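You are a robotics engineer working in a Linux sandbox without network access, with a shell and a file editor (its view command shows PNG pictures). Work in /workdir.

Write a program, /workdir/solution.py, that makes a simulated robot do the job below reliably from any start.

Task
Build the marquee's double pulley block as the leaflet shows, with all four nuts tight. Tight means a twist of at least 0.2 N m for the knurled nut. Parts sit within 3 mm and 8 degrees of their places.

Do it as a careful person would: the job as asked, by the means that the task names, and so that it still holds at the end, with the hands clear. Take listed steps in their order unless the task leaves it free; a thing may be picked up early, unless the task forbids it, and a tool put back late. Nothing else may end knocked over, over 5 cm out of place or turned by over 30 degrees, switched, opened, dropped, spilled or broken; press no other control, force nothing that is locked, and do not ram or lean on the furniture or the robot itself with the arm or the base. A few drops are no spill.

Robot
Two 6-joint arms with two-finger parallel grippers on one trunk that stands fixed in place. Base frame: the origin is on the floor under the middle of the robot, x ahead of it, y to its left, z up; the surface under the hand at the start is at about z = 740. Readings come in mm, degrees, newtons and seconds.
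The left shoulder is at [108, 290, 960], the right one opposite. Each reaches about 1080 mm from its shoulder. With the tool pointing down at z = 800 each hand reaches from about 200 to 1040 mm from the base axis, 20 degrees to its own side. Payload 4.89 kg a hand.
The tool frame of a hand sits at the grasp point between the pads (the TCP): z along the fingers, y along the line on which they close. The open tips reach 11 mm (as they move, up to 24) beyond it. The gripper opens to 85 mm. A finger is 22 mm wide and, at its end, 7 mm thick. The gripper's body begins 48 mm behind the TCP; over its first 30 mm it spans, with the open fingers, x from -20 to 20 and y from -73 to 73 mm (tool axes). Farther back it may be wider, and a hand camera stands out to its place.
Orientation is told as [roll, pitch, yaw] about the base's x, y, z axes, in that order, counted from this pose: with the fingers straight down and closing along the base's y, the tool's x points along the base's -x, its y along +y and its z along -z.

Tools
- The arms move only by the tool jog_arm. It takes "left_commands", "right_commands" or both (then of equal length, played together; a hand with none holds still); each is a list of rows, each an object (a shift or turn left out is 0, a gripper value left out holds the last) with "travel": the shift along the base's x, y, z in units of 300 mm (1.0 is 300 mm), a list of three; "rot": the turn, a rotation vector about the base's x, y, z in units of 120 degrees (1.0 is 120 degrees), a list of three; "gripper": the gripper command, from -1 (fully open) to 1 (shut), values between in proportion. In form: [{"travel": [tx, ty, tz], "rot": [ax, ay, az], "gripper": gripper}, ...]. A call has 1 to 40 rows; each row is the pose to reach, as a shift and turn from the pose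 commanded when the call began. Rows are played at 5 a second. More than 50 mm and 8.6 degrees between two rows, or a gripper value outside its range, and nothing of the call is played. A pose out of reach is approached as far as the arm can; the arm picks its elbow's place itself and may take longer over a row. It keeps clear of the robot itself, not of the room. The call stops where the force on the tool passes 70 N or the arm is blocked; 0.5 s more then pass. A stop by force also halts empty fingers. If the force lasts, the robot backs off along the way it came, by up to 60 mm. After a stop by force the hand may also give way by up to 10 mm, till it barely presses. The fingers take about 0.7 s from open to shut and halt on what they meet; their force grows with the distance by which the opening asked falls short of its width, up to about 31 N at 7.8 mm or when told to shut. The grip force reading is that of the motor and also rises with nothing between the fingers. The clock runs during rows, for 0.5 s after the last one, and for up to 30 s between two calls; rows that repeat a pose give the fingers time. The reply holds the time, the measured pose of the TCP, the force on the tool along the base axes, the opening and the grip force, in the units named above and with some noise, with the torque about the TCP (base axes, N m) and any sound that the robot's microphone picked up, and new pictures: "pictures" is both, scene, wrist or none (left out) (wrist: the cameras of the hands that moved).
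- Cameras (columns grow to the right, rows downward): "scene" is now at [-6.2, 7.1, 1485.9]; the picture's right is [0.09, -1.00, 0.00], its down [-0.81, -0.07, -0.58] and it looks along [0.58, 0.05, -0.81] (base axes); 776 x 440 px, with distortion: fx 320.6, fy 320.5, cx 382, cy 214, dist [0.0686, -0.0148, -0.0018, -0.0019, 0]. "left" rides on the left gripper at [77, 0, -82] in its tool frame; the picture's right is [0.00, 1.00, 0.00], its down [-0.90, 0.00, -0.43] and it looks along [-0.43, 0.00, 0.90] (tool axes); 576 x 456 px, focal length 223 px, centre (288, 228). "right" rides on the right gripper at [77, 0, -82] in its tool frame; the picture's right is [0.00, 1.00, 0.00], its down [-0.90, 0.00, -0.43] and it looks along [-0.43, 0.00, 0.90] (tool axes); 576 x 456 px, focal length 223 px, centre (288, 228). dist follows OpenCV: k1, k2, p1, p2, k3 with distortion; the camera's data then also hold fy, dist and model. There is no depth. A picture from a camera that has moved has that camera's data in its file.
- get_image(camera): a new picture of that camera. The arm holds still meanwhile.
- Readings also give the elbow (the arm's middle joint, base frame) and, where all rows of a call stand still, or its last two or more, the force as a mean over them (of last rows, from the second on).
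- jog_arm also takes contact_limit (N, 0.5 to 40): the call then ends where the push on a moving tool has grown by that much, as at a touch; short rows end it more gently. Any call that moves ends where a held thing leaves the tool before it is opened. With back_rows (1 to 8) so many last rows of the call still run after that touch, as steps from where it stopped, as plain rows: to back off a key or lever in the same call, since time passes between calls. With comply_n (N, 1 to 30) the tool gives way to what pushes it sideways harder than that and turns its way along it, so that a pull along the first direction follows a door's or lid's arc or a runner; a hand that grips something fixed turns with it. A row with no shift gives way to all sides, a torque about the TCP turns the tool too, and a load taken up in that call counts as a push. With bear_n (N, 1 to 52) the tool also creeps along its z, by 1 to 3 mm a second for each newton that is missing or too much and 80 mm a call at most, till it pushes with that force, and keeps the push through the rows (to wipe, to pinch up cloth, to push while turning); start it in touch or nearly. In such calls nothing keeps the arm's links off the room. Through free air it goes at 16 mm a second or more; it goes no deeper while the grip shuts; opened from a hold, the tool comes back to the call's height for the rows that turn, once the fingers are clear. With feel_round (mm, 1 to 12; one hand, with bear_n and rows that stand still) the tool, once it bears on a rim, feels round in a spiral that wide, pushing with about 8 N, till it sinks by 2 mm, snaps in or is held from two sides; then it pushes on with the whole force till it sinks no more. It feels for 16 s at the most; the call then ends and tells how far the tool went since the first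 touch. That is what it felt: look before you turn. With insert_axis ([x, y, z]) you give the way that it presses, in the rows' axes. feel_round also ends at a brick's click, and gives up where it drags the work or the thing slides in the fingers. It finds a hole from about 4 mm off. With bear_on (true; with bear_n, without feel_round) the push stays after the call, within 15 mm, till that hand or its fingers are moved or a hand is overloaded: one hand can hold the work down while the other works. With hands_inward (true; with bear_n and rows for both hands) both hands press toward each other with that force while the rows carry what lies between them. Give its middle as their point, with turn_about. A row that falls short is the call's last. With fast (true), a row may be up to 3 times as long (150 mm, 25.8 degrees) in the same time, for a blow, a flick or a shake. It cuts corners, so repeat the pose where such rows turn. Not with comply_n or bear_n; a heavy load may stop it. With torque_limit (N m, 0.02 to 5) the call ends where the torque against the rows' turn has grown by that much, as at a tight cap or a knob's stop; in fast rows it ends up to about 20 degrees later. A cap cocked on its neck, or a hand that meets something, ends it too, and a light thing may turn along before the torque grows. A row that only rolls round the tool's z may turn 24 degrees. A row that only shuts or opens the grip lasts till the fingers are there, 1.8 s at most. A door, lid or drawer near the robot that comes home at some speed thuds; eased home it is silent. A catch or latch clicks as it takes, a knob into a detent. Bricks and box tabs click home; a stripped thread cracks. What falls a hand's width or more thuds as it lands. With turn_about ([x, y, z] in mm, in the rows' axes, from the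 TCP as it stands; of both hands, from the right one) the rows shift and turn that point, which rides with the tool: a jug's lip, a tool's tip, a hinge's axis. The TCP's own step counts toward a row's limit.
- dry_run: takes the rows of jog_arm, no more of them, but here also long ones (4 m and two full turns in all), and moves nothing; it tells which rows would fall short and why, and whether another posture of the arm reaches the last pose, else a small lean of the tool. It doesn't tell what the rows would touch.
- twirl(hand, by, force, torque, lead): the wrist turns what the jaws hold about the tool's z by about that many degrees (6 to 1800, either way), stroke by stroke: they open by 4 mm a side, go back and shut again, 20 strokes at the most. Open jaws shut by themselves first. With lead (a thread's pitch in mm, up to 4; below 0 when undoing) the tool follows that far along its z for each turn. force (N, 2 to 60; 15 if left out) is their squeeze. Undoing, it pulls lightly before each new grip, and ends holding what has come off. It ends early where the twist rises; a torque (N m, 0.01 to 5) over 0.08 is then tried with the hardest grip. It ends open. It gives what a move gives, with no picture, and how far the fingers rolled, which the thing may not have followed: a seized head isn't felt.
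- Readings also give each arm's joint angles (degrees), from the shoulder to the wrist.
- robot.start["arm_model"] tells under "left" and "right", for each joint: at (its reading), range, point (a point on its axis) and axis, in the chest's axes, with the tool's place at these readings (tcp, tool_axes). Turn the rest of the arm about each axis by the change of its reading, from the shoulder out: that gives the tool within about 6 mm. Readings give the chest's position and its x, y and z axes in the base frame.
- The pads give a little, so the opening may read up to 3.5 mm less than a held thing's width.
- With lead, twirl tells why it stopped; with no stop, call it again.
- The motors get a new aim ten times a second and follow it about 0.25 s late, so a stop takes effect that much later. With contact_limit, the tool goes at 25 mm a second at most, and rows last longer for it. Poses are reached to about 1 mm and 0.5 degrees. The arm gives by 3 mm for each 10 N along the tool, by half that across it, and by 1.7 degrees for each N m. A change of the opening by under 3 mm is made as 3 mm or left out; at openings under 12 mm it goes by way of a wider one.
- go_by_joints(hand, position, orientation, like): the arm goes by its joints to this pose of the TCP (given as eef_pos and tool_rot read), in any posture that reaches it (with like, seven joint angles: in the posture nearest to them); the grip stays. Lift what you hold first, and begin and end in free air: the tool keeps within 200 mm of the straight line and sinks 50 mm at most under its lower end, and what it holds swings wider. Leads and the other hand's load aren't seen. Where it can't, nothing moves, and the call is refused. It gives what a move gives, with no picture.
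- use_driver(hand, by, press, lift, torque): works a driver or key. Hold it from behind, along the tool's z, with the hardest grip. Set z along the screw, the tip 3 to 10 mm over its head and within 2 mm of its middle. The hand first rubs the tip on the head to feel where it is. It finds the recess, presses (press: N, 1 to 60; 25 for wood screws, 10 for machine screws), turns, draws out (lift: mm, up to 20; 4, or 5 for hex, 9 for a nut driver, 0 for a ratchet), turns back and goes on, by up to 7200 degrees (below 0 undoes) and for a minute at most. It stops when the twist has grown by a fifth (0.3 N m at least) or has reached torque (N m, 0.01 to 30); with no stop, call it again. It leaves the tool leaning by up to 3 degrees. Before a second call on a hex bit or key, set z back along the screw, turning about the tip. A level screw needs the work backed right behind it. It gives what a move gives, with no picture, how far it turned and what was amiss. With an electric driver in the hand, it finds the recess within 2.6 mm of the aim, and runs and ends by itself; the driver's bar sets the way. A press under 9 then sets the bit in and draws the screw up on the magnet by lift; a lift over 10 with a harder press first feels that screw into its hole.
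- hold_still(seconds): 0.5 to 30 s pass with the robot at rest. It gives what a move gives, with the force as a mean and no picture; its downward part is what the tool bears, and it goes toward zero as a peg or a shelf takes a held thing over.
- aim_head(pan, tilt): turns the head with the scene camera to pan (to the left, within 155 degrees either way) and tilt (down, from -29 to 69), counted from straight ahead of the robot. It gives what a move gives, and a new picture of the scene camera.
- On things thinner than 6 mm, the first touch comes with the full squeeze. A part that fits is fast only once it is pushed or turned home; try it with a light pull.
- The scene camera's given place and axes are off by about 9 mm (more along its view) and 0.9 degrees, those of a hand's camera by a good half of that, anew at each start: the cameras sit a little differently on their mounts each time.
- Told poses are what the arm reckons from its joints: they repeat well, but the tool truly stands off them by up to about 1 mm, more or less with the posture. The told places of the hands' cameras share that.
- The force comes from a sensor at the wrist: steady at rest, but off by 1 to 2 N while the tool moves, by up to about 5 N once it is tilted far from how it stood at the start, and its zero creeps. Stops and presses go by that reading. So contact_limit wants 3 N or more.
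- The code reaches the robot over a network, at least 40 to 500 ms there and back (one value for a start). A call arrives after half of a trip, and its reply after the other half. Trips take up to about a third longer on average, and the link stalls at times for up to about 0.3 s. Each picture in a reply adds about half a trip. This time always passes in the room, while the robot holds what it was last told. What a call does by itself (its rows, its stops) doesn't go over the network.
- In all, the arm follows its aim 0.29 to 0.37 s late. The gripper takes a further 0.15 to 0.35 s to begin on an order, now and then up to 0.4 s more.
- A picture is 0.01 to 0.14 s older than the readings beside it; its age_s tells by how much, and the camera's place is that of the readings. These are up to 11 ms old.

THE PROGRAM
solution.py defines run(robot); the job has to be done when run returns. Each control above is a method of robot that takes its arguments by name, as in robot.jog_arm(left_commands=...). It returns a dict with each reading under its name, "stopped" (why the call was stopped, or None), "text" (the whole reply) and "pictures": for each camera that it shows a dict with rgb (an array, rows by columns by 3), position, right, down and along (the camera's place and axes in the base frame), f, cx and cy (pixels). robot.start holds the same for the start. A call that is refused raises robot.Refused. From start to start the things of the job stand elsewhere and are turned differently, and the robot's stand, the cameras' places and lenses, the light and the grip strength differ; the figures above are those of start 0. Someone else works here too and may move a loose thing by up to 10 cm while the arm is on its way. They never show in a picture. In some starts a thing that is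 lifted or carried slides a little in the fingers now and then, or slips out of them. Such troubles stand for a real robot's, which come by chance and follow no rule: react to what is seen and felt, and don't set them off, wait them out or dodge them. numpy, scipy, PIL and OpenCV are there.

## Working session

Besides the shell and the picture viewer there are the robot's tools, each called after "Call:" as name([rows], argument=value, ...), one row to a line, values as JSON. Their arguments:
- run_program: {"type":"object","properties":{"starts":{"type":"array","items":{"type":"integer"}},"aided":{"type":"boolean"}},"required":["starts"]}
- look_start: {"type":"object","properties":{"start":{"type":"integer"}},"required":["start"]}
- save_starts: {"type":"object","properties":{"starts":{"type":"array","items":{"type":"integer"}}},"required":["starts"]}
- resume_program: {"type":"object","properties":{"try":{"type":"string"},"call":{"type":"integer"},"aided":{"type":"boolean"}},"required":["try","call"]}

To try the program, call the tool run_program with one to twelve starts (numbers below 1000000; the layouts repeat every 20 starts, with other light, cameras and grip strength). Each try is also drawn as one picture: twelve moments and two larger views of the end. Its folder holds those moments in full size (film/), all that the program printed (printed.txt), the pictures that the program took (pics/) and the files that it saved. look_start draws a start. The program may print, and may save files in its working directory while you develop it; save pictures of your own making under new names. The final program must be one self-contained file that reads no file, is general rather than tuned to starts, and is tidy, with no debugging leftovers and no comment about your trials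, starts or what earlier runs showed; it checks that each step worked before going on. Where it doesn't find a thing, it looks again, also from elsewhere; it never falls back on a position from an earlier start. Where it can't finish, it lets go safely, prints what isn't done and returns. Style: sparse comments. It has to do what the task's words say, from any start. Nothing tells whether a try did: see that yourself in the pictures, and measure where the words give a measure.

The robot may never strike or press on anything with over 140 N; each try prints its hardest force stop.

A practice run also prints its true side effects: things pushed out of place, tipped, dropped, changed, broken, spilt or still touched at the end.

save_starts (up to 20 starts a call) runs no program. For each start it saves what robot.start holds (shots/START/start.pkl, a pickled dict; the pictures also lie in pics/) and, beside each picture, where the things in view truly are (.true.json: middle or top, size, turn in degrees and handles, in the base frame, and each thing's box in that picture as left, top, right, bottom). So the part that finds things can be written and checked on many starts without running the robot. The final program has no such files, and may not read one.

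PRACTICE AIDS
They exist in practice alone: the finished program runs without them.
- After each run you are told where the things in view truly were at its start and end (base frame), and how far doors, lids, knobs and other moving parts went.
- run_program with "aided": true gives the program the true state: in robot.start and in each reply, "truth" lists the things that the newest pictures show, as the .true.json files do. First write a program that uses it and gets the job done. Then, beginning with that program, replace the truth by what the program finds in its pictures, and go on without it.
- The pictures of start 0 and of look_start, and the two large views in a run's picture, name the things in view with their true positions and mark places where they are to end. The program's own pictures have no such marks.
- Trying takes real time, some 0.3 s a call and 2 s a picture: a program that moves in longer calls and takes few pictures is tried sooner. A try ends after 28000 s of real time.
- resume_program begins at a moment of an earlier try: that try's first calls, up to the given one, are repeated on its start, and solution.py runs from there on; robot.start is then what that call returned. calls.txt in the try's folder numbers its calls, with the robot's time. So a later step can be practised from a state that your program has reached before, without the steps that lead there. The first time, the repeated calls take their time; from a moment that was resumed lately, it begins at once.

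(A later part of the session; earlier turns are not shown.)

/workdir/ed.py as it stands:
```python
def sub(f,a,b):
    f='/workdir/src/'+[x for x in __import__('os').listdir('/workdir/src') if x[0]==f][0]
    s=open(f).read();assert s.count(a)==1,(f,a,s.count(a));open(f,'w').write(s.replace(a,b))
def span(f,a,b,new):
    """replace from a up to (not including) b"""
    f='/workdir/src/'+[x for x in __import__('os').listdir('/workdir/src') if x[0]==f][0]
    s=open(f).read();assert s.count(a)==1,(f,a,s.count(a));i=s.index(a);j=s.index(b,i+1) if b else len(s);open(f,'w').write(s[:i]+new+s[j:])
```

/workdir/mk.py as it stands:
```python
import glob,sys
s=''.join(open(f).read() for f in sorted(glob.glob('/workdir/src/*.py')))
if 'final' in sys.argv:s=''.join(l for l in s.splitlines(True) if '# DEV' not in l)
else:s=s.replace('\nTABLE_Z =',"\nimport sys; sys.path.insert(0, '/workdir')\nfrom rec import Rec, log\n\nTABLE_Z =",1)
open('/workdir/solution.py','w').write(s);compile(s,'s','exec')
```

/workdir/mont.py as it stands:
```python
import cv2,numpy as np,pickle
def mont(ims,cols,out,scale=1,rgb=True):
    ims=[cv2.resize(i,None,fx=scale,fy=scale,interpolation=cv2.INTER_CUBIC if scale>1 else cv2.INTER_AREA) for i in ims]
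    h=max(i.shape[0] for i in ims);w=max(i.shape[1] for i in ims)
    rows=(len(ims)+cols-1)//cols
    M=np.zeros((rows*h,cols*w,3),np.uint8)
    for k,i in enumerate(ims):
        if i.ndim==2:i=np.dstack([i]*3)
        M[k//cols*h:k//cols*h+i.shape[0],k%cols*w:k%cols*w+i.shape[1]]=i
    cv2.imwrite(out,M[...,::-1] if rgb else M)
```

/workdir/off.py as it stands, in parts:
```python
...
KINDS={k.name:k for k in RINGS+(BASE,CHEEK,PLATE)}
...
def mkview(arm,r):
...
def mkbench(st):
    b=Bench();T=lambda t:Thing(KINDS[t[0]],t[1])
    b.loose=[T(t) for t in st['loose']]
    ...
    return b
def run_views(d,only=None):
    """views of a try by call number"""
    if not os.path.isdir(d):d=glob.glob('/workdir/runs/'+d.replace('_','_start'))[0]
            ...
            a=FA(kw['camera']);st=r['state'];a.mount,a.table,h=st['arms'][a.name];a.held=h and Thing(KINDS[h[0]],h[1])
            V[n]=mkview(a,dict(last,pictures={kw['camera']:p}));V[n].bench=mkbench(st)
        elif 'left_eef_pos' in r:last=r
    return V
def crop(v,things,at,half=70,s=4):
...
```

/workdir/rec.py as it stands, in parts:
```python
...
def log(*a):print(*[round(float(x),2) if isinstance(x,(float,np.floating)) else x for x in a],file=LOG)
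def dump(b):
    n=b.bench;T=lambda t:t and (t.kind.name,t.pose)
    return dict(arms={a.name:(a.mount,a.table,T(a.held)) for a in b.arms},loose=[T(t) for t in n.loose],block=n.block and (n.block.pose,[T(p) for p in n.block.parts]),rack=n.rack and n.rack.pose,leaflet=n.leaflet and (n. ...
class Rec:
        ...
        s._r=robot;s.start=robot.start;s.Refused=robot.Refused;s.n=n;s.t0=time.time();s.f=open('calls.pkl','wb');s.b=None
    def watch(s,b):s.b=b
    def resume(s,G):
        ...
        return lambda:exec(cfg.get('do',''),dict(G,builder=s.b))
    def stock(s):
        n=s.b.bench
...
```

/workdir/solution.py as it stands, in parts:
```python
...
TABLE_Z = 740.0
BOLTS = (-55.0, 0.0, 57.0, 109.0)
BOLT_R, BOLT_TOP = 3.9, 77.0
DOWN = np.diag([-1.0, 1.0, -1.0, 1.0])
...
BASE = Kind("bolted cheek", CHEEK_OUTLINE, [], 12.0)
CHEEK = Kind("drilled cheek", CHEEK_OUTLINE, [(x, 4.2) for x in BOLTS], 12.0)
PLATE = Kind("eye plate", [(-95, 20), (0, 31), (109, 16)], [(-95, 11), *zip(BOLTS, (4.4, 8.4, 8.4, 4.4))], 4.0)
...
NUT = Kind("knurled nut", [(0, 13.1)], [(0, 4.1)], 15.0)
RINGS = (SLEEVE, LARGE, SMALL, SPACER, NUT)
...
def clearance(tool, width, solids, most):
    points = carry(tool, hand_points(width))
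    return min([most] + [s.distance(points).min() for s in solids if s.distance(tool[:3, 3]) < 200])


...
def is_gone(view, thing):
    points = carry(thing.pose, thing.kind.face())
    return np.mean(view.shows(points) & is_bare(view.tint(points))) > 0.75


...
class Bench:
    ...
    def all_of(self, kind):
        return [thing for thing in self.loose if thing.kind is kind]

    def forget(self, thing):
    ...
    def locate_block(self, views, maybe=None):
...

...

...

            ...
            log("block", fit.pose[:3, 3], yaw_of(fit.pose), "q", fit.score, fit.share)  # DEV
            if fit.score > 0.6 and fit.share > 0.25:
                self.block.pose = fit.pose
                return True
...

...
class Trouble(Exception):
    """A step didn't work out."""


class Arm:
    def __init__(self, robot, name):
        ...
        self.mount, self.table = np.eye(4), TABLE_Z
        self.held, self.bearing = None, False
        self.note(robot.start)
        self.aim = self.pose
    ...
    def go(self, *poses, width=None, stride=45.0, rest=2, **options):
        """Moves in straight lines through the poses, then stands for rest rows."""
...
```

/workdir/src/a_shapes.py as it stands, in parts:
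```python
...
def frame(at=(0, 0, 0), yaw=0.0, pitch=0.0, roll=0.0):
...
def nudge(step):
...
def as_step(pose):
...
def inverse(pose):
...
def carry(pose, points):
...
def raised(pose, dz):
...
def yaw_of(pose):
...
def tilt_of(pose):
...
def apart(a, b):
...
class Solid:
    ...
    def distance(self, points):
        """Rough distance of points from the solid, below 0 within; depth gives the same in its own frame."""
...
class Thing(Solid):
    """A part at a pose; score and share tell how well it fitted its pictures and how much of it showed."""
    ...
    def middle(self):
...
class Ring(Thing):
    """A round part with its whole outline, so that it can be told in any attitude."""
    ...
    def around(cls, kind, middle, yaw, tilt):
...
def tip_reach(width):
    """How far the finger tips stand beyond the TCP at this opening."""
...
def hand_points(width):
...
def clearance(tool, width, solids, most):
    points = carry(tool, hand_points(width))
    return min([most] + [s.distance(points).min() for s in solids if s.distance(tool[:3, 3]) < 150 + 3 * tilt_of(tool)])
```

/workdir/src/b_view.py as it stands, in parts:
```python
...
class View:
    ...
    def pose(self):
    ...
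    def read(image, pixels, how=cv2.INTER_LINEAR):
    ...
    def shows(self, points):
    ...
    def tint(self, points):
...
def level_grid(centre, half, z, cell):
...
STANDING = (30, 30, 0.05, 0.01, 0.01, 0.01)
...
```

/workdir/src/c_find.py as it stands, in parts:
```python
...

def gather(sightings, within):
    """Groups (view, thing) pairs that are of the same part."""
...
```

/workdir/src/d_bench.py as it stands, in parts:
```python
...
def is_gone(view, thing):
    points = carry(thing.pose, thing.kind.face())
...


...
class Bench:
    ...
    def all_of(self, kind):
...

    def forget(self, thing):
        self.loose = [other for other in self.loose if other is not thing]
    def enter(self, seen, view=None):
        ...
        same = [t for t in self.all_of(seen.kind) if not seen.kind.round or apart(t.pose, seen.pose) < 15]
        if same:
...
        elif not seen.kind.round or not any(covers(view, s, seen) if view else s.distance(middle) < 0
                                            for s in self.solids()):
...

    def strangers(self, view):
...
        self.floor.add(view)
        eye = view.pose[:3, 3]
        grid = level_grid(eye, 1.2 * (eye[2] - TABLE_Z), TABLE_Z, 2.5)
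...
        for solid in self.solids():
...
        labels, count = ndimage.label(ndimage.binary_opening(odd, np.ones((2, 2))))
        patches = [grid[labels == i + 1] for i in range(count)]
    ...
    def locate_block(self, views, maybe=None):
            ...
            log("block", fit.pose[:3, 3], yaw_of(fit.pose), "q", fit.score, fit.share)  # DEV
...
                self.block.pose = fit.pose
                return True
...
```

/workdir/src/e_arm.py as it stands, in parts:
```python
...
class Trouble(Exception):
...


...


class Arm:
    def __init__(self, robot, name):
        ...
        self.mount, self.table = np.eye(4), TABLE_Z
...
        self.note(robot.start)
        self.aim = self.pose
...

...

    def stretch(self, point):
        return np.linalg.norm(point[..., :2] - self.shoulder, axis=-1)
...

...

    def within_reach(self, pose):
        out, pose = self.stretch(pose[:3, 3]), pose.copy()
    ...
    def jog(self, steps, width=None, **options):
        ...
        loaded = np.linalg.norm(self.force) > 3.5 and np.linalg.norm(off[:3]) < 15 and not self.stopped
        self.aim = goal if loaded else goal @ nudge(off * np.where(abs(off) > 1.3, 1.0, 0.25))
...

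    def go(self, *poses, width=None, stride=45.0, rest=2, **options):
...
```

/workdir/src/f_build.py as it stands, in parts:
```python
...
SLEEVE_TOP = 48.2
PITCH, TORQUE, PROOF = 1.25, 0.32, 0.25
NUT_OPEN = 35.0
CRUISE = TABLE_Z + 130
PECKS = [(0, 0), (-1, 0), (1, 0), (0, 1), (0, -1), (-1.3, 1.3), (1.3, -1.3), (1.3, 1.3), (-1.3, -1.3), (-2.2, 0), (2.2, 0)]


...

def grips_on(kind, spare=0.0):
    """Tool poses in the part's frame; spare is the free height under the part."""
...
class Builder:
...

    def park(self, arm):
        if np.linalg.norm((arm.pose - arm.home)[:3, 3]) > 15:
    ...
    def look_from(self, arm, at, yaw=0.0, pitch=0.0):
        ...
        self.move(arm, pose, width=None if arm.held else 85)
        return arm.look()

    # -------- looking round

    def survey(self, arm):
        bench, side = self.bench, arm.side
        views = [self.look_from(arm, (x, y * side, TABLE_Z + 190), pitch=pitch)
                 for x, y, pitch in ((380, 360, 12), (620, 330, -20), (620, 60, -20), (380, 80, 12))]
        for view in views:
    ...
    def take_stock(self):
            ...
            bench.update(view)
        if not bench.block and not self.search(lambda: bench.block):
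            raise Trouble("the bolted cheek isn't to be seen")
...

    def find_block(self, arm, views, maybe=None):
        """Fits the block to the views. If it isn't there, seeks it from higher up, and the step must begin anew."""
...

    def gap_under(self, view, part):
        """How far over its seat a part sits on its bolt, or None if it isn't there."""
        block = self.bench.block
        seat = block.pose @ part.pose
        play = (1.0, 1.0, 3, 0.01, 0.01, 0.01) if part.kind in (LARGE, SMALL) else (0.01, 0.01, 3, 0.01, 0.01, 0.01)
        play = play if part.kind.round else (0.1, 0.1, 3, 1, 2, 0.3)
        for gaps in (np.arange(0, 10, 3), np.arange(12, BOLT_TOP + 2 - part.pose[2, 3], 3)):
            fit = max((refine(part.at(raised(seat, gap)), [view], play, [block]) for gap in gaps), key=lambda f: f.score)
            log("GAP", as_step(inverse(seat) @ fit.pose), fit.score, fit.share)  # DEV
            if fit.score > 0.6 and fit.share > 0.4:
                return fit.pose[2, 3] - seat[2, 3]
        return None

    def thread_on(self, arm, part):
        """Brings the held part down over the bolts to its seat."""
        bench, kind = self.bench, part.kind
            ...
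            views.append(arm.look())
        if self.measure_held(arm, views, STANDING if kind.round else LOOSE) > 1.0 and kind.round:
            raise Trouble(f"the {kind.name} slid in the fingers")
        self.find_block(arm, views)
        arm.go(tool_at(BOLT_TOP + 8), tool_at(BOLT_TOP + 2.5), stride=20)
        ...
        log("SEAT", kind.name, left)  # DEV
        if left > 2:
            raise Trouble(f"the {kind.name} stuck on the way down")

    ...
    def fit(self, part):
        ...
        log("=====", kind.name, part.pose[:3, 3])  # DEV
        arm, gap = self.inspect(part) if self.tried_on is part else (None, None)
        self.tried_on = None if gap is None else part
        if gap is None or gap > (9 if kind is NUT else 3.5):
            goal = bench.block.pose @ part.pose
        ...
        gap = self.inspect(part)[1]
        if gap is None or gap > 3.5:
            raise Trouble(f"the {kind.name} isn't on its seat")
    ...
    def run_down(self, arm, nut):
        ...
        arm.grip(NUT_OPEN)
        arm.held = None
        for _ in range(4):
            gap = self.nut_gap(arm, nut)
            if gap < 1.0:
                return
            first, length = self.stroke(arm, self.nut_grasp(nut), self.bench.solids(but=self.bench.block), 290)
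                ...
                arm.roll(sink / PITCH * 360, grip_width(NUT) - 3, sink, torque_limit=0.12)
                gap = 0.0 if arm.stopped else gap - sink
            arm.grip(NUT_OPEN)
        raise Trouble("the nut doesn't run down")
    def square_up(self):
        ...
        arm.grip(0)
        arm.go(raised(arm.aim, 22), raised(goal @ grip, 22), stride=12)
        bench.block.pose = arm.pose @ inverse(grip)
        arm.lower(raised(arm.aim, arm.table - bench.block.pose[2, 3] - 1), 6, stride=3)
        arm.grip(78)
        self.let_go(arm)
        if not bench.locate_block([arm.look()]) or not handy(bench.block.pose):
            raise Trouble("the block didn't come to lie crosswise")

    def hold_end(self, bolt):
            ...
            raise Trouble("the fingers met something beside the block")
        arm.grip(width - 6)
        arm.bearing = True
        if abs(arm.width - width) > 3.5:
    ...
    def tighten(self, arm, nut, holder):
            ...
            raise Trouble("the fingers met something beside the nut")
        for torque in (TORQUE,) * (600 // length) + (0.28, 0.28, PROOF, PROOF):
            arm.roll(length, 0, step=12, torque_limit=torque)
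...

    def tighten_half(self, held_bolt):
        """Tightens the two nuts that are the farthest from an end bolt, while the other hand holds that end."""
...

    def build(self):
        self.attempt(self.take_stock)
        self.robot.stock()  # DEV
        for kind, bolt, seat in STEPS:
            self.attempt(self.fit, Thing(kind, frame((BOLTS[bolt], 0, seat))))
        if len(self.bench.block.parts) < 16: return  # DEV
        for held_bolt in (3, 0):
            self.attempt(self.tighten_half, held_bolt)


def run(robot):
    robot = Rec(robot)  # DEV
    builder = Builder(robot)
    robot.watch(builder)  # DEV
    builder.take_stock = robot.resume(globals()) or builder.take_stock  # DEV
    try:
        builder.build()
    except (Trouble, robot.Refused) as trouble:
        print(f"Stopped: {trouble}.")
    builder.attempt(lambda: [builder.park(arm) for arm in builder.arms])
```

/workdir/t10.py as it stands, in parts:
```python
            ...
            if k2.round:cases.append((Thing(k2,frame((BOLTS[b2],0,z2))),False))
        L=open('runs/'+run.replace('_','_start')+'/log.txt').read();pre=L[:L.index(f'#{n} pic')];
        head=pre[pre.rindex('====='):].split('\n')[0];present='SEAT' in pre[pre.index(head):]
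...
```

```bash
cd /workdir && rm -rf src_bak3 && cp -r src src_bak3 && cat > /tmp/e1.py <<'E'
import sys; sys.path.insert(0,'/workdir')
from ed import *
sub('e','''    """A step didn't work out."""

''','''    """A step didn't work out, and may be tried again."""


class Impasse(Exception):
    """The job can't go on."""

''')
sub('e','''        self.held, self.bearing = None, False
''','''        self.held, self.held_width, self.bearing = None, 0.0, False
''')
sub('e','''    def stretch(self, point):''','''    def has_lost(self):
        return self.held is not None and abs(self.width - self.held_width) > 5

    def stretch(self, point):''')
sub('e','''    def within_reach(self, pose):''','''    def can_take(self, tool):
        """Whether the arm reaches a pose with its wrist in range and well over the table."""
        wrist = carry(tool, (0, 0, -242))
        outward = tool[:2, 2] @ (wrist[:2] - self.shoulder) / self.stretch(wrist)
        return (self.reaches(wrist) and self.reaches(tool[:3, 3], -60) and abs(self.twist(tool)) < 160
                and tilt_of(tool) < 58 and wrist[2] - 100 * outward > TABLE_Z + 155)

    def within_reach(self, pose):''')
sub('e','''np.where(abs(off) > 1.3, 1.0, 0.25))
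''','''np.where(abs(off) > 1.3, 1.0, 0.25))
        if width is None and self.has_lost():
            raise Trouble(f"the {self.held.kind.name} left the fingers")
''')
sub('a','''if s.distance(tool[:3, 3]) < 200])''','''if s.distance(tool[:3, 3]) < 150 + 3 * tilt_of(tool)])''')

# bench
sub('d','''    return np.mean(view.shows(points) & is_bare(view.tint(points))) > 0.75
''','''    return not isinstance(thing, Ring) and np.mean(view.shows(points) & is_bare(view.tint(points))) > 0.75
''')
sub('d','''        return [thing for thing in self.loose if thing.kind is kind]
''','''        return [thing for thing in self.loose + [self.block] if thing and thing.kind is kind]
''')
sub('d','''        if same:
            same[0].pose = seen.pose
''','''        if same:
            same[0].pose = same[0].pose if isinstance(same[0], Ring) else seen.pose
''')
span('d','    def strangers','        labels, count','''    def strangers(self, view):
        """Places on the table where a view shows something that isn't known."""
        self.floor.add(view)
        eye = view.pose[:3, 3]
        grid = level_grid(eye, 1.2 * (eye[2] - TABLE_Z), TABLE_Z, 2.5)
        table = ndimage.binary_erosion(ndimage.binary_fill_holes(self.floor.bare), iterations=2)
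        odd = view.shows(grid) & ~is_bare(view.tint(grid)) & (self.floor.lookup(table, grid) > 0)
        for solid in self.solids():
            near = odd & (solid.distance(grid) < (150 if solid is self.block else 70))
            lines = grid[near, None] + np.linspace(0, 0.4, 60)[:, None] * (eye - grid[near, None])
            odd[near] = solid.distance(lines).min(1) > 3
''')
sub('d','''            if fit.score > 0.6 and fit.share > 0.25:
''','''            unmoved = np.linalg.norm(as_step(inverse(self.block.pose) @ fit.pose)) < 2.5
            if fit.score > (0.5 if unmoved else 0.6) and fit.share > 0.25:
''')
E
python /tmp/e1.py; python - <<'E'
import pickle,numpy as np
s=pickle.load(open('/workdir/shots/0/start.pkl','rb'))
m=s['arm_model']['left']
print(m)
E
grep -h -B6 "TROUBLE the block isn't" runs/012_start{21,26,33,35}/log.txt | grep -E "^block|TROUBLE" | cut -c1-100
```

```text
{'at': [-20.25, 4.86, 0.0, 92.54, 97.34, 89.95, -20.14], 'range': [[-170.0, 170.0], [-95.0, 112.0], [0.0, 0.0], [2.0, 164.0], [-66.0, 273.0], [-170.0, 170.0], [-175.0, 175.0]], 'point': [[60.0, 420.0, 0.0], [107.8, 290.5, 0.0], [107.8, 290.5, 0.0], [96.2, 425.9, 423.5], [460.9, 560.4, 373.0], [504.9, 441.3, 373.0], [598.6, 475.8, 272.8]], 'axis': [[0.0, 0.0, -1.0], [-0.3461, 0.9382, 0.0], [0.0, 0.0, 0.0], [-0.3461, 0.9382, 0.0], [0.3461, -0.9382, 0.0], [0.9382, 0.3461, -0.0011], [0.0007, 0.0013, 1.0]], 'slides': [False, False, False, False, False, False, False], 'tcp': [598.5, 475.6, 130.8], 'tool_axes': [[-1.0, -0.002, 0.0007], [-0.002, 1.0, -0.0013], [-0.0007, -0.0013, -1.0]]}
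block [664.45  46.86 740.46] -0.23 q 0.2 0.8
block [789.18 -85.27 740.41] -72.98 q 0.24 0.65
block [712.36 148.78 740.14] -72.81 q 0.1 0.85
block [671.82  44.18 740.42] 178.74 q 0.82 1.0
TROUBLE the block isn't where it was
block [566.86 -41.54 740.15] -175.23 q 0.18 0.68
block [474.88 -56.51 739.75] -170.24 q 0.11 0.93
block [530.87 -46.5  740.72] 3.64 q 0.82 0.94
TROUBLE the block isn't where it was
block [563.99 280.55 739.82] 103.8 q 0.12 0.63
block [551.93 372.15 739.59] 89.62 q 0.17 0.82
block [587.43 214.05 739.81] 108.38 q 0.3 0.38
block [565.66 260.68 739.48] 102.06 q 0.76 1.0
TROUBLE the block isn't where it was
block [561.97 264.17 739.8 ] -86.36 q 0.17 0.59
block [587.38 214.38 740.16] 106.99 q 0.21 0.43
block [541.82 370.42 738.8 ] 102.47 q 0.28 0.88
block [565.54 260.88 739.61] 101.79 q 0.77 1.0
TROUBLE the block isn't where it was
block [621.56 207.32 740.17] -21.18 q 0.15 0.68
block [736.69 222.79 740.06] 74.47 q 0.16 0.84
block [744.37 276.01 739.78] -101.9 q 0.14 0.8
block [653.2  197.41 740.03] 156.87 q 0.82 1.0
TROUBLE the block isn't where it was
block [649.87 198.11 738.89] -25.52 q 0.2 0.6
block [554.99 255.5  739.76] 140.21 q 0.15 0.82
block [691.15 164.8  739.83] 148.2 q 0.24 0.41
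block [653.18 198.09 740.05] 157.0 q 0.84 1.0
TROUBLE the block isn't where it was
block [643.27 112.3  739.64] 89.91 q 0.09 1.0
block [751.36 120.79 739.87] -152.66 q 0.85 1.0
TROUBLE the block isn't where it was
block [853.11 114.42 739.21] -74.09 q 0.23 0.89
block [633.83 -33.55 739.75] 64.64 q 0.18 1.0
block [703.27  96.94 739.72] -93.29 q 0.15 1.0
block [683.66  74.63 739.51] -108.13 q 0.87 1.0
TROUBLE the block isn't where it was
block [612.75 -47.34 739.76] 65.18 q 0.16 1.0
block [711.5  159.47 739.55] 72.09 q 0.34 0.61
block [684.55  76.73 739.74] -109.81 q 0.18 1.0
block [664.19  60.63 739.5 ] -122.62 q 0.91 1.0
TROUBLE the block isn't where it was
block [669.22 151.48 739.96] -95.7 q 0.11 0.69
block [613.08 -59.94 739.8 ] 67.84 q 0.17 1.0
block [672.69  64.84 740.  ] -88.73 q 0.15 1.0
block [658.46  50.6  739.63] -105.68 q 0.9 1.0
TROUBLE the block isn't where it was
block [574.04 -17.83 739.28] -66.93 q 0.21 1.0
block [685.04 -85.15 739.71] 146.78 q 0.23 1.0
block [650.37  50.19 739.82] -101.65 q 0.05 1.0
block [585.39 -56.14 740.28] -51.68 q 0.83 0.93
TROUBLE the block isn't where it was
```

```bash
cd /workdir && diff -rq src src_bak3; cat > /tmp/e2.py <<'E'
import sys; sys.path.insert(0,'/workdir')
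from ed import *
sub('f','''PITCH, TORQUE, PROOF = 1.25, 0.32, 0.25
''','''PITCH, TIGHT, FIRM = 1.25, 0.2, 0.33
''')
span('f','def grips_on','    def park','''def opening(kind, grip):
    return kind.height if abs(grip[2, 1]) > 0.9 else grip_width(kind, grip[0, 3])


def grips_on(thing):
    """Pairs of a tool pose in the part's frame and what speaks against it."""
    kind = thing.kind
    if not kind.round:
        tips = max(1.2 - max(0.0, thing.pose[2, 3] - TABLE_Z), kind.height - 10)
        places = (0, -8, 8, 25, 40) if kind is PLATE else (8, 0, -8, 25, 40)
        return [(frame((x, 0, tip_reach(grip_width(kind, x)) + tips), yaw) @ DOWN, 0.3 * i)
                for i, x in enumerate(places) for yaw in (0, 180)]
    r, h = kind.radius, kind.height
    across, endwise = (DOWN @ frame((0, 0, -tip_reach(width))) for width in (2 * r, h))
    if tilt_of(thing.pose) < 35:
        return [(frame((0, 0, max(2.5, h - 16)), yaw) @ across, 0) for yaw in range(0, 360, 10)]
    # A slanted grip can stand a lying ring up; the others only carry it to where there is room for that.
    slanted = frame((min(r - 7.6, 4), 0, max(10.6, h - 20)), 180, 55) @ across
    others = [frame((min(r - 1.5, 8), 0, h / 2), 180, 90) @ across]
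    others += [frame((min(r - 1.5, 8), y, h / 2), 180, 90) @ frame(yaw=90) @ endwise for y in (0, 6, -6)]
    return [(end @ grip, 0 if grip is slanted else 7 + abs(grip[1, 3]) / 6)
            for grip in [slanted] + others for end in (np.eye(4), frame((0, 0, h), roll=180))]


class Builder:
    def __init__(self, robot):
        self.robot, self.bench = robot, Bench()
        self.arms = [Arm(robot, "left"), Arm(robot, "right")]
        self.lost, self.tried_on, self.tight = {}, None, []

    def steps_left(self):
        return STEPS[len(self.bench.block.parts) if self.bench.block else 0:]

''')
sub('f','''        return arm.look()

    # -------- looking round
''','''        return arm.look()

    def arm_for(self, point):
        return min(self.arms, key=lambda a: abs(a.stretch(point) - 520) - 150 * (apart(a.pose, a.home) > 15)
                   - 500 * a.reaches(point))

    # -------- looking round
''')
span('f','        if not bench.block and not self.search','    def find_block','''        if not self.search(BASE, 1, np.array([600, 0])):
            raise Trouble("the bolted cheek isn't to be seen")

    def examine(self, kind, points, feet):
        """Looks from three sides for a fallen part near some points, at these heights over the table."""
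        bench, at = self.bench, np.r_[np.mean(points, 0)[:2], CRUISE + 10]
        arm = self.arm_for(at)
        views = [self.look_from(arm, at, arm.easy_yaw(at) + turn) for turn in (-70, 0, 70)]
        if kind.round:
            found = hunt(views, kind, points, feet, bench.solids())
        else:
            found = hunt_flat(views, kind, at, feet)
        log("EXAMINE", kind.name, at, *((found.middle, tilt_of(found.pose), found.score) if found else ()))  # DEV
        if found and found.score > 0.6:
            standing = kind.round and tilt_of(found.pose) < 0.1
            bench.loose.append(Thing(kind, found.pose) if standing else found)

    def search(self, kind, count, near):
        """Looks over the table and on what lies there, outward from a point, till so many parts of a kind are known."""
        bench, examined = self.bench, []

        def done():
            return len(bench.all_of(kind)) >= count

        def scan(spot):
            at = np.r_[spot, TABLE_Z + 150]
            view = self.look_from(self.arm_for(at), at)
            for point in bench.strangers(view) * (kind is not BASE):
                if not done() and len(examined) < 10 and all(np.linalg.norm(point - p) > 30 for p in examined):
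                    examined.append(point)
                    self.examine(kind, [point], (0, 14))
            bench.update(view)

        spots = [np.array(spot, float) for spot in product((400, 600, 780), range(-480, 601, 180))]
        tops = [top for top in bench.tops() if kind is not BASE]
        looks = [(np.linalg.norm(spot - near[:2]), scan, (spot,)) for spot in [near[:2] + (30, 0)] + spots]
        looks += [(np.linalg.norm(points[:, :2] - near[:2], axis=1).min() + 200, self.examine, (kind, points, feet))
                  for points, feet in tops]
        for _, look, arguments in sorted(looks, key=lambda each: each[0]):
            if not done():
                look(*arguments)
        return done()

    # -------- planning

    def rate(self, arm, tool, width, solids):
        """How good a pose of the hand is: its clearance in mm, up to 8, less a little for strain."""
        if not arm.can_take(tool):
            return -np.inf
        strain = abs(arm.twist(tool)) / 100 + max(0.0, abs(arm.stretch(tool[:3, 3]) - 560) - 230) / 30
        sunk = max(0.0, arm.table - carry(tool, hand_points(width))[:, 2].min())
        way = [tool, tool @ BACK] if tilt_of(tool) > 20 else [tool]
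        return min(clearance(pose, width, solids, 8.0) for pose in way) - strain - 5 * sunk

    def plan(self, thing, goal, arms):
        """The best (rating, arm, grip) to take a thing and bring it to the goal, if there is one."""
        kind, plans = thing.kind, []
        grips, solids = grips_on(thing), self.bench.solids(but=thing)
        for arm in arms:
            taking, laying = (
                np.array([self.rate(arm, pose @ grip, opening(kind, grip) + 10, solids) - cost for grip, cost in grips])
                for pose in (thing.pose, thing.pose if goal is None else goal))
            laying = laying.max() if kind.round else laying
            both = np.minimum(taking, laying) + 0.2 * (taking + laying)
            plans.append((both.max(), arm, grips[both.argmax()][0]))
        return max(plans, key=lambda p: p[0])

    def uncover(self, kind):
        """Seeks what has been lost and, if none is known, a part of this kind, also under the drilled cheek."""
        bench = self.bench
        for lost, near in list(self.lost.items()):
            self.search(lost, sum(step[0] is lost for step in self.steps_left()), near)
            del self.lost[lost]
        for cheek in bench.all_of(CHEEK):
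            if not bench.all_of(kind) and tilt_of(cheek.pose) > 3:
                self.shift(cheek, lambda pose: cheek.at(pose).distance(cheek.middle) > 90)
                self.search(kind, 1, cheek.middle)
        if not any(self.search(kind, 1, bench.block.middle) for _ in range(2)):
            raise Impasse(f"no {kind.name} is to be found")

    def choose(self, kind, goal):
        """The arm and the part to use. Stands up what has fallen, clears the way or hands a part over where needed."""
        bench = self.bench
        for tries in range(8):
            self.uncover(kind)
            fallen = [thing for thing in bench.loose if isinstance(thing, Ring)]
            plans = [(*self.plan(thing, None if fallen else goal, self.arms), thing) for thing in fallen or bench.all_of(kind)]
            rating, arm, grip, thing = max(plans, key=lambda p: p[0] + (apart(p[1].pose, p[1].home) > 15))
            log("plans", [(round(float(p[0]), 1), p[1].name, p[3].pose[:3, 3]) for p in plans])  # DEV
            in_way = [other for other in bench.loose if other is not thing and rating > -np.inf
                      and clearance(thing.pose @ grip, opening(thing.kind, grip) + 6, [other], 1.0) < -1.5]
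            if in_way and tries < 2:
                self.shift(in_way[0])
            elif fallen:
                self.shift(thing)
            elif rating == -np.inf:
                self.shift(thing, lambda pose: self.plan(thing.at(pose), goal, self.arms)[0] > 0)
            else:
                return arm, thing
        raise Trouble(f"no hand can bring a {kind.name} to its place")

    # -------- taking

    def find_again(self, view, thing):
        kind, others = thing.kind, [s for s in self.bench.solids(but=thing) if s.distance(thing.pose[:3, 3]) < 90]
        if isinstance(thing, Ring):
            fit = refine(thing, [view], (0.2, 0.2, 0.2, 0.1, 0.1, 0.01), others, NARROW)
            fit.pose, fit.score = thing.pose, fit.score + 0.15
        elif kind.round:
            foot = view.arm.table if thing.pose[2, 3] < TABLE_Z + 4 else thing.pose[2, 3]
            rough = match(view, kind, thing.pose[:2, 3], 8, foot, most=1)
            fit = refine((rough or [thing])[0], [view], STANDING, others, NARROW)
        else:
            fit = refine(thing, [view], LOOSE, ranges=WIDE)
        log("found", kind.name, as_step(fit.pose), fit.score, fit.share)  # DEV
        if fit.score < 0.6 or fit.share < 0.4 or is_gone(view, fit):
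            self.lost[kind] = thing.middle
            self.bench.forget(thing)
            raise Trouble(f"the {kind.name} is no longer where it was seen")
        thing.pose = fit.pose

    def take(self, arm, thing, goal=None):
        kind, bench, fallen = thing.kind, self.bench, isinstance(thing, Ring)
        grasp = thing.pose @ self.plan(thing, goal, [arm])[2]
        over = frame((*(thing.middle if fallen else grasp[:3, 3])[:2], max(CRUISE, grasp[2, 3] + 35)), yaw_of(grasp))
        self.move(arm, over @ DOWN, width=85 if fallen else min(85, grip_width(kind) + 30))
        view = arm.look()
        self.find_again(view, thing)
        bench.update(view, but=thing)
        rating, _, grip = self.plan(thing, goal, [arm])
        if rating == -np.inf:
            raise Trouble(f"the {arm.name} hand doesn't reach the {kind.name}")
        width = opening(kind, grip)
        self.move(arm, thing.pose @ grip @ BACK, width=width + (10 if rating > 0 else 6))
        if not fallen:
            self.find_again(arm.look(), thing)
        grasp = thing.pose @ grip
        if apart(grasp @ BACK, arm.aim) > 1:
            arm.go(grasp @ BACK)
        if arm.lower(grasp, 6) > 2:
            self.lost[kind] = thing.middle
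            bench.forget(thing)
            raise Trouble(f"the fingers met something beside the {kind.name}")
        arm.grip(0)
        bench.forget(thing)
        if abs(arm.width - width + 0.3) > 2 + fallen:
            self.lost[kind] = thing.middle
            raise Trouble(f"the fingers closed to {arm.width:.1f} mm on what should be a {kind.name}")
        held = arm.held = thing.at(inverse(arm.pose) @ thing.pose)
        arm.held_width = arm.width
        if not kind.round:
            self.measure_held(arm, [arm.look()])
            return
        held.pose[1, 3] -= held.middle[1]
        if held.pose[2, 2] > 0:
            held.pose = held.pose @ frame((0, 0, kind.height), roll=180)

    def measure_held(self, arm, views):
        held = arm.held
        fits = [refine(held.at(view.tool @ held.pose), [view], STANDING if held.kind.round else LOOSE) for view in views]
        step = as_step(inverse(views[-1].tool @ held.pose) @ fits[-1].pose)
        log("held", as_step(DOWN @ held.pose), "+", step, "q", *[f.score for f in fits], fits[0].share)  # DEV
        if min(fit.score for fit in fits) < 0.45 or held.kind.round and np.linalg.norm(step[:3]) > 1.8:
            raise Trouble(f"the {held.kind.name} doesn't sit in the fingers as it should")
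        held.pose = held.pose @ nudge(step * (0.5 if held.kind.round else 1.0))

    def let_go(self, arm):
        if arm.squeezing or arm.held:
            arm.grip(arm.width + 9)
        arm.held, arm.bearing = None, False
        if arm.aim[2, 3] < CRUISE - 1:
            arm.go(raised(arm.aim, CRUISE - arm.aim[2, 3]), stride=30)

    def place_for(self, arm, suits):
        """The held part at the nearest free place of the table that suits, or None."""
        bench, held, solids = self.bench, arm.held, self.bench.solids()
        kind, now, lean = held.kind, arm.pose @ held.pose, tilt_of(held.pose)
        yaws = yaw_of(now) + np.array([0, 30, -30, 60, -60, 90, -90] + [120, -120, 150, -150, 180] * bool(lean > 20))
        for margin in (40, 24, 12)[int(lean < 20):]:
            for place in bench.floor.free_places(kind, solids, now[:3, 3], yaws, margin):
                laid = Thing(kind, place)
                if kind.round and lean > 70:
                    laid = Ring.around(kind, place[:3, 3] + (0, 0, kind.radius), yaw_of(place), 90)
                if (arm.reaches(place[:3, 3], 20) and self.rate(arm, laid.pose @ inverse(held.pose), round(arm.width) + 10, solids) > 3
                        and (self.plan(laid, None, self.arms)[0] > 6 if isinstance(laid, Ring) else suits(place))):
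                    return laid
        return None

    def set_down(self, arm, suits=lambda pose: True):
        bench, held = self.bench, arm.held
        height = BOLT_TOP + 25
        if arm.lower(raised(arm.aim, max(1.0, arm.table + height - (arm.aim @ held.pose)[2, 3])), 12) > 3:
            self.give_up(arm)
            raise Trouble(f"the {held.kind.name} doesn't come up")
        for _ in range(4):
            laid = self.place_for(arm, suits) or self.place_for(arm, lambda pose: True)
            if laid is None:
                break
            tool = laid.pose @ inverse(held.pose)
            self.move(arm, raised(tool, height), stride=30)
            bench.update(arm.look())
            if min(s.distance(carry(laid.pose, held.kind.rims[:, :3] * (1, 1, 0.2))).min() for s in bench.solids()) > 8:
                arm.go(raised(tool, 30), stride=20)
                arm.lower(raised(tool, -4), 5, stride=3)
                bench.loose.append(laid)
                self.let_go(arm)
                return
        self.give_up(arm)
        raise Trouble(f"there is no free place for the {held.kind.name}")

    def give_up(self, arm):
        """Lowers the held part till it rests on something, and lets go of it."""
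        self.lost[arm.held.kind] = arm.pose[:3, 3]
        if not arm.has_lost():
            arm.lower(raised(arm.aim, arm.table - (arm.aim @ arm.held.pose)[2, 3]), 5)
        self.let_go(arm)

    def shift(self, thing, suits=lambda pose: True):
        rating, arm, _ = self.plan(thing, None, self.arms)
        if rating == -np.inf:
            raise Impasse(f"no hand reaches the {thing.kind.name}")
        self.take(arm, thing)
        self.set_down(arm, suits)

    def free_hands(self):
        for arm in sorted(self.arms, key=lambda a: a.bearing):
            if arm.held:
                arm.grip(0)
                (self.give_up if arm.has_lost() else self.set_down)(arm)
            if arm.bearing:
                self.park(self.arms[arm is self.arms[0]])
            self.let_go(arm)

    def attempt(self, step, *arguments):
        for tries_left in range(9, -1, -1):
            try:
                self.free_hands()
                return step(*arguments)
            except (Trouble, self.robot.Refused) as trouble:
                log("TROUBLE", trouble)  # DEV
                if not tries_left:
                    raise Impasse(trouble) from None
                print(f"Trying again: {trouble}.")

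    # -------- fitting

''')
E
python /tmp/e2.py
```

```text
Files src/a_shapes.py and src_bak3/a_shapes.py differ
Files src/d_bench.py and src_bak3/d_bench.py differ
Files src/e_arm.py and src_bak3/e_arm.py differ
```

```bash
cd /workdir && cat > /tmp/e3.py <<'E'
import sys; sys.path.insert(0,'/workdir')
from ed import *
sub('f','''        self.find_again(view, thing)
        bench.update(view, but=thing)
''','''        bench.update(view)
        self.find_again(view, thing)
''')
sub('f','''CRUISE = TABLE_Z + 130
''','''CRUISE = TABLE_Z + 130
BACK = frame((0, 0, -24))
''')
sub('c','''def gather(sightings, within):''','''def hunt_flat(views, kind, point, feet):
    found = [thing for view, foot in product(views, feet) for thing in seek(view, kind, point, 130, view.arm.table + foot, most=2)]
    return max((refine(thing, views, LOOSE) for thing in found), key=lambda t: t.score, default=None)


def gather(sightings, within):''')
sub('d','''    def forget(self, thing):''','''    def tops(self):
        """For each thing that a fallen part may lie on: points spread over it, and heights over the table."""
        heights = np.arange(4, BOLT_TOP, 14)
        for solid in self.solids(but=self.leaflet):
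            grid = level_grid(solid.pose[:2, 3], 180, TABLE_Z, 30).reshape(-1, 3)
            within = np.array([solid.distance(grid + (0, 0, height)) < 4 for height in heights])
            if within.any(0).sum() > 1:
                yield grid[within.any(0)], heights[within.any(1)]

    def forget(self, thing):''')
span('f','    def gap_under','    def thread_on','''    def gap_under(self, view, part):
        """How far over its seat a part sits on its bolt, or None if it isn't there."""
        block, kind = self.bench.block, part.kind
        seat = block.pose @ part.pose
        model = Ring(kind, seat) if kind.round and kind is not NUT else part
        play = (0.01, 0.01, 3, 0.01, 0.01, 0.01) if kind.round else (0.1, 0.1, 3, 1, 2, 0.3)
        for gaps in (np.arange(0, 10, 3), np.arange(12, BOLT_TOP + 2 - part.pose[2, 3], 3)):
            fit = max((refine(model.at(raised(seat, gap)), [view], play, [block]) for gap in gaps), key=lambda f: f.score)
            eased = refine(fit, [view], (0.3, 0.3, 0.3, 0.01, 0.01, 0.01), [block], NARROW)
            log("GAP", as_step(inverse(seat) @ fit.pose), fit.score, eased.score, fit.share)  # DEV
            if max(fit.score, eased.score) > 0.68 and fit.share > 0.4:
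                return fit.pose[2, 3] - seat[2, 3]
        return None

''')
sub('f','''        if self.measure_held(arm, views, STANDING if kind.round else LOOSE) > 1.0 and kind.round:
            raise Trouble(f"the {kind.name} slid in the fingers")
''','''        self.measure_held(arm, views)
''')
sub('f','''        if left > 2:
''','''        if left > 3:
''')
sub('f','''        arm.go(raised(arm.aim, 22), raised(goal @ grip, 22), stride=12)
        bench.block.pose = arm.pose @ inverse(grip)
        arm.lower(raised(arm.aim, arm.table - bench.block.pose[2, 3] - 1), 6, stride=3)
        arm.grip(78)
''','''        arm.go(raised(arm.aim, 22), raised(goal @ grip, 22), stride=12)
        bench.block.pose = arm.pose @ inverse(grip)
        if not arm.stopped:
            arm.lower(raised(arm.aim, arm.table - bench.block.pose[2, 3] - 1), 6, stride=3)
        bench.block.pose[2, 3] = arm.table
        arm.grip(78)
''')
sub('f','''        arm.grip(width - 6)
''','''        arm.grip(0)
''')
span('f','        for torque in (TORQUE,)','    def tighten_half','''        for _ in range(600 // length):
            arm.roll(length, 0, step=12, torque_limit=0.12)
            seated = arm.stopped
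            arm.roll(arm.twist(arm.aim) - first, NUT_OPEN)
            if seated:
                break
        zeros, twists = [], []
        for _ in range(8):
            zeros.append(arm.moment[2])
            for _ in range(5):
                if not is_tight(twists):
                    arm.roll(8, 0, step=4)
                    twists.append(arm.moment[2] - np.mean(zeros))
            gripped = abs(arm.width - grip_width(NUT)) < 2 and np.linalg.norm(arm.force[:2]) < 12
            log("TWISTS", np.array(twists), np.array(zeros), gripped)  # DEV
            arm.roll(arm.twist(arm.aim) - first, NUT_OPEN)
            if not gripped:
                break
            if is_tight(twists):
                self.let_go(arm)
                return
        raise Trouble("a nut doesn't get tight")

''')
sub('f','''class Builder:''','''def is_tight(twists):
    """Judges a nut by the twists read after each small turn. Weak fingers slip before FIRM, and are given more turns."""
    twists = np.array(twists)
    return (twists > FIRM).any() or (twists > TIGHT + 0.01).sum() > 1 and (twists[:-8] > TIGHT - 0.03).sum() > 1


class Builder:''')
span('f','    def build(self):',None,'''    def build(self):
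        self.attempt(self.take_stock)
        self.robot.stock()  # DEV
        for kind, bolt, seat in self.steps_left():
            self.attempt(self.fit, Thing(kind, frame((BOLTS[bolt], 0, seat))))
        if len(self.bench.block.parts) < 16: return  # DEV
        for held_bolt in (3, 0):
            self.attempt(self.tighten_half, held_bolt)
        self.robot.after(globals())  # DEV

    def withdraw(self):
        for arm in self.arms:
            self.park(arm)


def run(robot):
    robot = Rec(robot)  # DEV
    builder = Builder(robot)
    robot.watch(builder, globals())  # DEV
    for task in (builder.build, lambda: builder.attempt(builder.withdraw)):
        try:
            task()
        except Impasse as reason:
            print(f"Stopped: {reason}.")
    for kind, bolt, _ in builder.steps_left():
        print(f"Not done: {kind.name} on bolt {bolt + 1}.")
    if len(builder.tight) < len(BOLTS):
        print(f"Not done: tightening of {len(BOLTS) - len(builder.tight)} of the nuts.")
    else:
        print("The block is built and all four nuts are tight.")
''')
E
python /tmp/e3.py && python - <<'E'
import re
s=open('/workdir/rec.py').read()
a=s.index('    def watch');b=s.index('    def stock')
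s=s[:a]+'''    def watch(s,b,G):
        import json
        s.b=b;s.G=G;s.cfg=cfg=json.load(open('/workdir/cfg.json'))
        if 'steps' in cfg:del G['STEPS'][cfg['steps']:]
        if 'hook' in cfg:exec(open('/workdir/'+cfg['hook']).read(),dict(G,builder=b,cfg=cfg))
        if 'try' not in cfg:return
        f=open('/workdir/runs/'+cfg['try']+'/calls.pkl','rb')
        while True:
            c=pickle.load(f)
            if c[0]>cfg['call'] and 'state' in c[3]:break
        st=c[3]['state'];s.n=cfg['call'];K={k.name:k for k in G.values() if isinstance(k,G['Kind'])};b=s.b.bench
        T=lambda t:t and G['Ring' if K[t[0]].round and G['tilt_of'](t[1])>2 else 'Thing'](K[t[0]],t[1])
        b.loose=[T(t) for t in st['loose']];b.block=G['Block'](st['block'][0]);b.block.parts=[T(t) for t in st['block'][1]]
        b.rack=G['Boxes'](st['rack'],G['REST']);b.leaflet=G['Leaflet'](*st['leaflet']);b.floor.bare=np.unpackbits(st['bare'])[:b.floor.bare.size].reshape(b.floor.bare.shape)>0
        for a in s.b.arms:a.mount,a.table,h=st['arms'][a.name];a.held=T(h);a.held_width=a.width
        s.b.lost={K[k]:v for k,v in st.get('lost',{}).items()}
        pickle.dump((s.n,'start',{},{k:v for k,v in s.start.items() if k!='pictures'}),s.f)
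        s.b.take_stock=lambda:exec(cfg.get('do',''),dict(G,builder=s.b))
    def after(s,G):
        if 'after' in s.cfg:exec(open('/workdir/'+s.cfg['after']).read(),dict(G,builder=s.b))
'''+s[b:]
s=s.replace("return dict(arms=","return dict(lost={k.name:v for k,v in b.lost.items()},arms=")
open('/workdir/rec.py','w').write(s)
s=open('/workdir/off.py').read()
s=s.replace("T=lambda t:Thing(KINDS[t[0]],t[1])","T=lambda t:(Ring if KINDS[t[0]].round and tilt_of(t[1])>2 else Thing)(KINDS[t[0]],t[1])")
open('/workdir/off.py','w').write(s)
E
python mk.py && cat > t12.py <<'E'
# gap_under present/absent with the real method
from off import *
import off,types
from multiprocessing import Pool
rec=[]
off.log=lambda *a:rec.append(a)
def one(run):
    res=[];V=run_views(run);L=open('runs/'+run.replace('_','_start')+'/log.txt').read()
    for n,v in V.items():
        B=v.bench.block
        if not B or v.load or len(B.parts)>=16 or v.tool[2,3]>875:continue
        k,bolt,z=STEPS[len(B.parts)];part=Thing(k,frame((BOLTS[bolt],0,z)))
        if apart(B.pose@part.pose,v.tool)>10:continue
        pre=L[:L.index(f'#{n} pic')];head=pre[pre.rindex('====='):].split('\n')[0];present='SEAT' in pre[pre.index(head):]
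        rec.clear();ok=v.bench.locate_block([v],part)
        if not ok:res.append((run,n,'BLOCK',True,rec[0][4],None,False));continue
        cases=[(part,present)]
        if len(B.parts)<15 and v.tool[2,3]>860:
            k2,b2,z2=STEPS[len(B.parts)+1];cases.append((Thing(k2,frame((BOLTS[b2],0,z2))),False))
        for p,t in cases:
            rec.clear();g=Builder.gap_under(types.SimpleNamespace(bench=v.bench),v,p)
            res.append((run,n,p.kind.name,t,max(max(r[2],r[3]) for r in rec),g,v.tool[2,3]<860))
    return res
res=sum(Pool(4).map(one,['012_21','012_26','012_28','012_33','012_35','011_30','011_24','008_20']),[])
print([r for r in res if r[2]=='BLOCK'][:10])
for k in RINGS+(PLATE,CHEEK):
  for low in (False,True):
    P=[r for r in res if r[2]==k.name and r[3] and r[6]==low];N=[r for r in res if r[2]==k.name and not r[3] and r[6]==low]
    if P:print(k.name,low,len(P),len(N),'P',np.sort([r[4] for r in P])[:5],'gap',np.sort([r[5] for r in P if r[5] is not None])[[0,1,-2,-1]],'N',np.sort([r[4] for r in N])[-4:])
E
time python t12.py; nproc
```

```text
Still running in the background as job /tmp/bash_jobs.1000/8e9274bc7359 (pid 4062).
```

```bash
cd /workdir; J=/tmp/bash_jobs.1000/8e9274bc7359; cat $J/stdout $J/stderr; cat $J/rc; nproc; top -bn1 | head -15
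```

```text
2
top - 16:09:09 up  7:07,  0 users,  load average: 7.00, 6.35, 4.56
Tasks: 85 total, 4 running, 81 sleep, 0 d-sleep, 0 stopped, 0 zombie
%Cpu(s): 77.3 us, 18.2 sy,  0.0 ni,  0.0 id,  0.0 wa,  0.0 hi,  2.3 si,  2.3 st 
MiB Mem :   3984.7 total,   1221.1 free,   2807.3 used,    160.7 buff/cache     
MiB Swap:      0.0 total,      0.0 free,      0.0 used.   1177.4 avail Mem 

  PID USER      PR  NI    VIRT    RES    SHR S  %CPU  %MEM     TIME+ COMMAND
 4083 agent     20   0 1682408   1.1g  11360 R  66.2  28.8   2:30.85 python3.13
 4087 agent     20   0 1471128 980564  16972 R  56.8  24.0   1:14.84 python3.13
 4093 agent     20   0  963240 503232  17136 R  47.3  12.3   0:32.05 python3.13
   41 root      20   0       0      0      0 S  28.4   0.0   0:01.32 kcompactd0
    1 root      10 -10   65536  13436  10072 S   0.0   0.3   1:19.94 process_a+
    2 root      20   0       0      0      0 S   0.0   0.0   0:00.00 kthreadd
    3 root      20   0       0      0      0 S   0.0   0.0   0:00.00 pool_work+
    4 root       0 -20       0      0      0 I   0.0   0.0   0:00.00 kworker/R+cat: /tmp/bash_jobs.1000/8e9274bc7359/rc: No such file or directory
```

```bash
cd /workdir && kill -- -$(cat /tmp/bash_jobs.1000/8e9274bc7359/pid); python - <<'E'
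s=open('/workdir/off.py').read()
s=s.replace('''def run_views(d,only=None):
''','''def run_views(d,only=None):return dict(iter_views(d,only))
def iter_views(d,only=None):
''')
s=s.replace("V[n]=mkview(a,dict(last,pictures={kw['camera']:p}));V[n].bench=mkbench(st)","v=mkview(a,dict(last,pictures={kw['camera']:p}));v.bench=mkbench(st);yield n,v")
s=s.replace("""        elif 'left_eef_pos' in r:last=r
    return V""","""        elif 'left_eef_pos' in r:last=r""")
open('/workdir/off.py','w').write(s)
s=open('/workdir/t12.py').read()
s=s.replace("V=run_views(run);","").replace("V.items()","iter_views(run)").replace("Pool(4).map","map")
open('/workdir/t12.py','w').write(s)
E
time timeout 550 python t12.py
```

```text
[('008_20', 329, 'BLOCK', True, np.float64(0.12544802867383512), None, False), ('008_20', 366, 'BLOCK', True, np.float64(0.069164265129683), None, False), ('008_20', 405, 'BLOCK', True, np.float64(0.20930232558139536), None, False), ('008_20', 407, 'BLOCK', True, np.float64(0.18604651162790697), None, False), ('008_20', 409, 'BLOCK', True, np.float64(0.1590909090909091), None, False), ('008_20', 437, 'BLOCK', True, np.float64(0.09855072463768116), None, False)]
axle sleeve False 14 7 P [0.75 0.76 0.86 0.9  0.9 ] gap [-0.98 -0.86  0.61  1.14] N [0.21 0.27 0.29 0.53]
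large sheave False 15 28 P [0.35 0.74 0.85 0.86 0.89] gap [-0.53  0.11  1.58  2.25] N [0.26 0.27 0.35 0.43]
small sheave False 12 18 P [0.74 0.77 0.83 0.84 0.84] gap [0.06 0.39 1.71 1.75] N [0.27 0.29 0.29 0.33]
spacer False 24 87 P [0.79 0.82 0.84 0.86 0.86] gap [-0.16 -0.06  2.04  2.73] N [0.67 1.   1.   1.  ]
knurled nut False 39 54 P [0.4  0.7  0.73 0.77 0.78] gap [-1.51 -1.42  7.57  7.67] N [0.47 0.48 0.5  0.52]
knurled nut True 59 0 P [0.64 0.65 0.65 0.67 0.68] gap [-1.27 -1.13  8.26  8.29] N []
eye plate False 21 10 P [0.93 0.95 0.96 0.96 0.96] gap [-0.9  -0.81 -0.   -0.  ] N [0.33 0.35 0.39 0.43]
drilled cheek False 4 8 P [0.93 0.93 0.93 0.95] gap [0.21 0.25 0.36 0.46] N [0.31 0.31 0.34 0.37]
real	1m33.154s
user	1m31.652s
sys	0m0.818s
```

```bash
cd /workdir && cat >> t12.py <<'E'
for r in res:
    if r[2]!='BLOCK' and (r[3] and r[4]<0.62 or not r[3] and r[4]>0.53):print(r)
E
timeout 550 python t12.py | tail -n +10
```

```text
('012_26', 46, 'axle sleeve', False, np.float64(0.5333333333333333), None, np.False_)
('012_28', 122, 'spacer', False, np.float64(1.0), None, np.False_)
('012_28', 173, 'spacer', False, np.float64(0.5714285714285713), None, np.False_)
('012_28', 181, 'spacer', False, np.float64(1.0), None, np.False_)
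('012_28', 185, 'spacer', False, np.float64(0.6666666666666665), None, np.False_)
('012_28', 210, 'spacer', False, np.float64(1.0), None, np.False_)
('008_20', 196, 'large sheave', True, np.float64(0.3492063492063492), None, np.False_)
('008_20', 303, 'knurled nut', True, np.float64(0.4), None, np.False_)
```

```bash
cd /workdir && cat > /tmp/e4.py <<'E'
import sys; sys.path.insert(0,'/workdir')
from ed import *
sub('f','''> 0.68 and fit.share''','''> (0.59 if kind is NUT else 0.66) and fit.share''')
sub('f','''        arm, gap = self.inspect(part) if self.tried_on is part else (None, None)
''','''        allowed = 5.0 if kind.round and kind is not NUT else 2.8
        arm, gap = self.inspect(part) if self.tried_on is part else (None, None)
''')
sub('f','(9 if kind is NUT else 3.5)','(9.5 if kind is NUT else allowed)')
sub('f','gap is None or gap > 3.5','gap is None or gap > allowed')
sub('f','''        arm.held = None
        for _ in range(4):
            gap = self.nut_gap(arm, nut)
            if gap < 1.0:
''','''        arm.held, seated = None, False
        for _ in range(4):
            gap = self.nut_gap(arm, nut)
            if gap < (2.0 if seated else 1.0):
''')
sub('f','''                gap = 0.0 if arm.stopped else gap - sink
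''','''                seated = arm.stopped
                gap = 0.0 if seated else gap - sink
''')
E
python /tmp/e4.py && python mk.py && echo '{"try":"012_start24","call":40,"do":"builder.lost[SLEEVE]=np.array([480,327,871.])","steps":2}' > cfg.json
```

```text
(no output)
```

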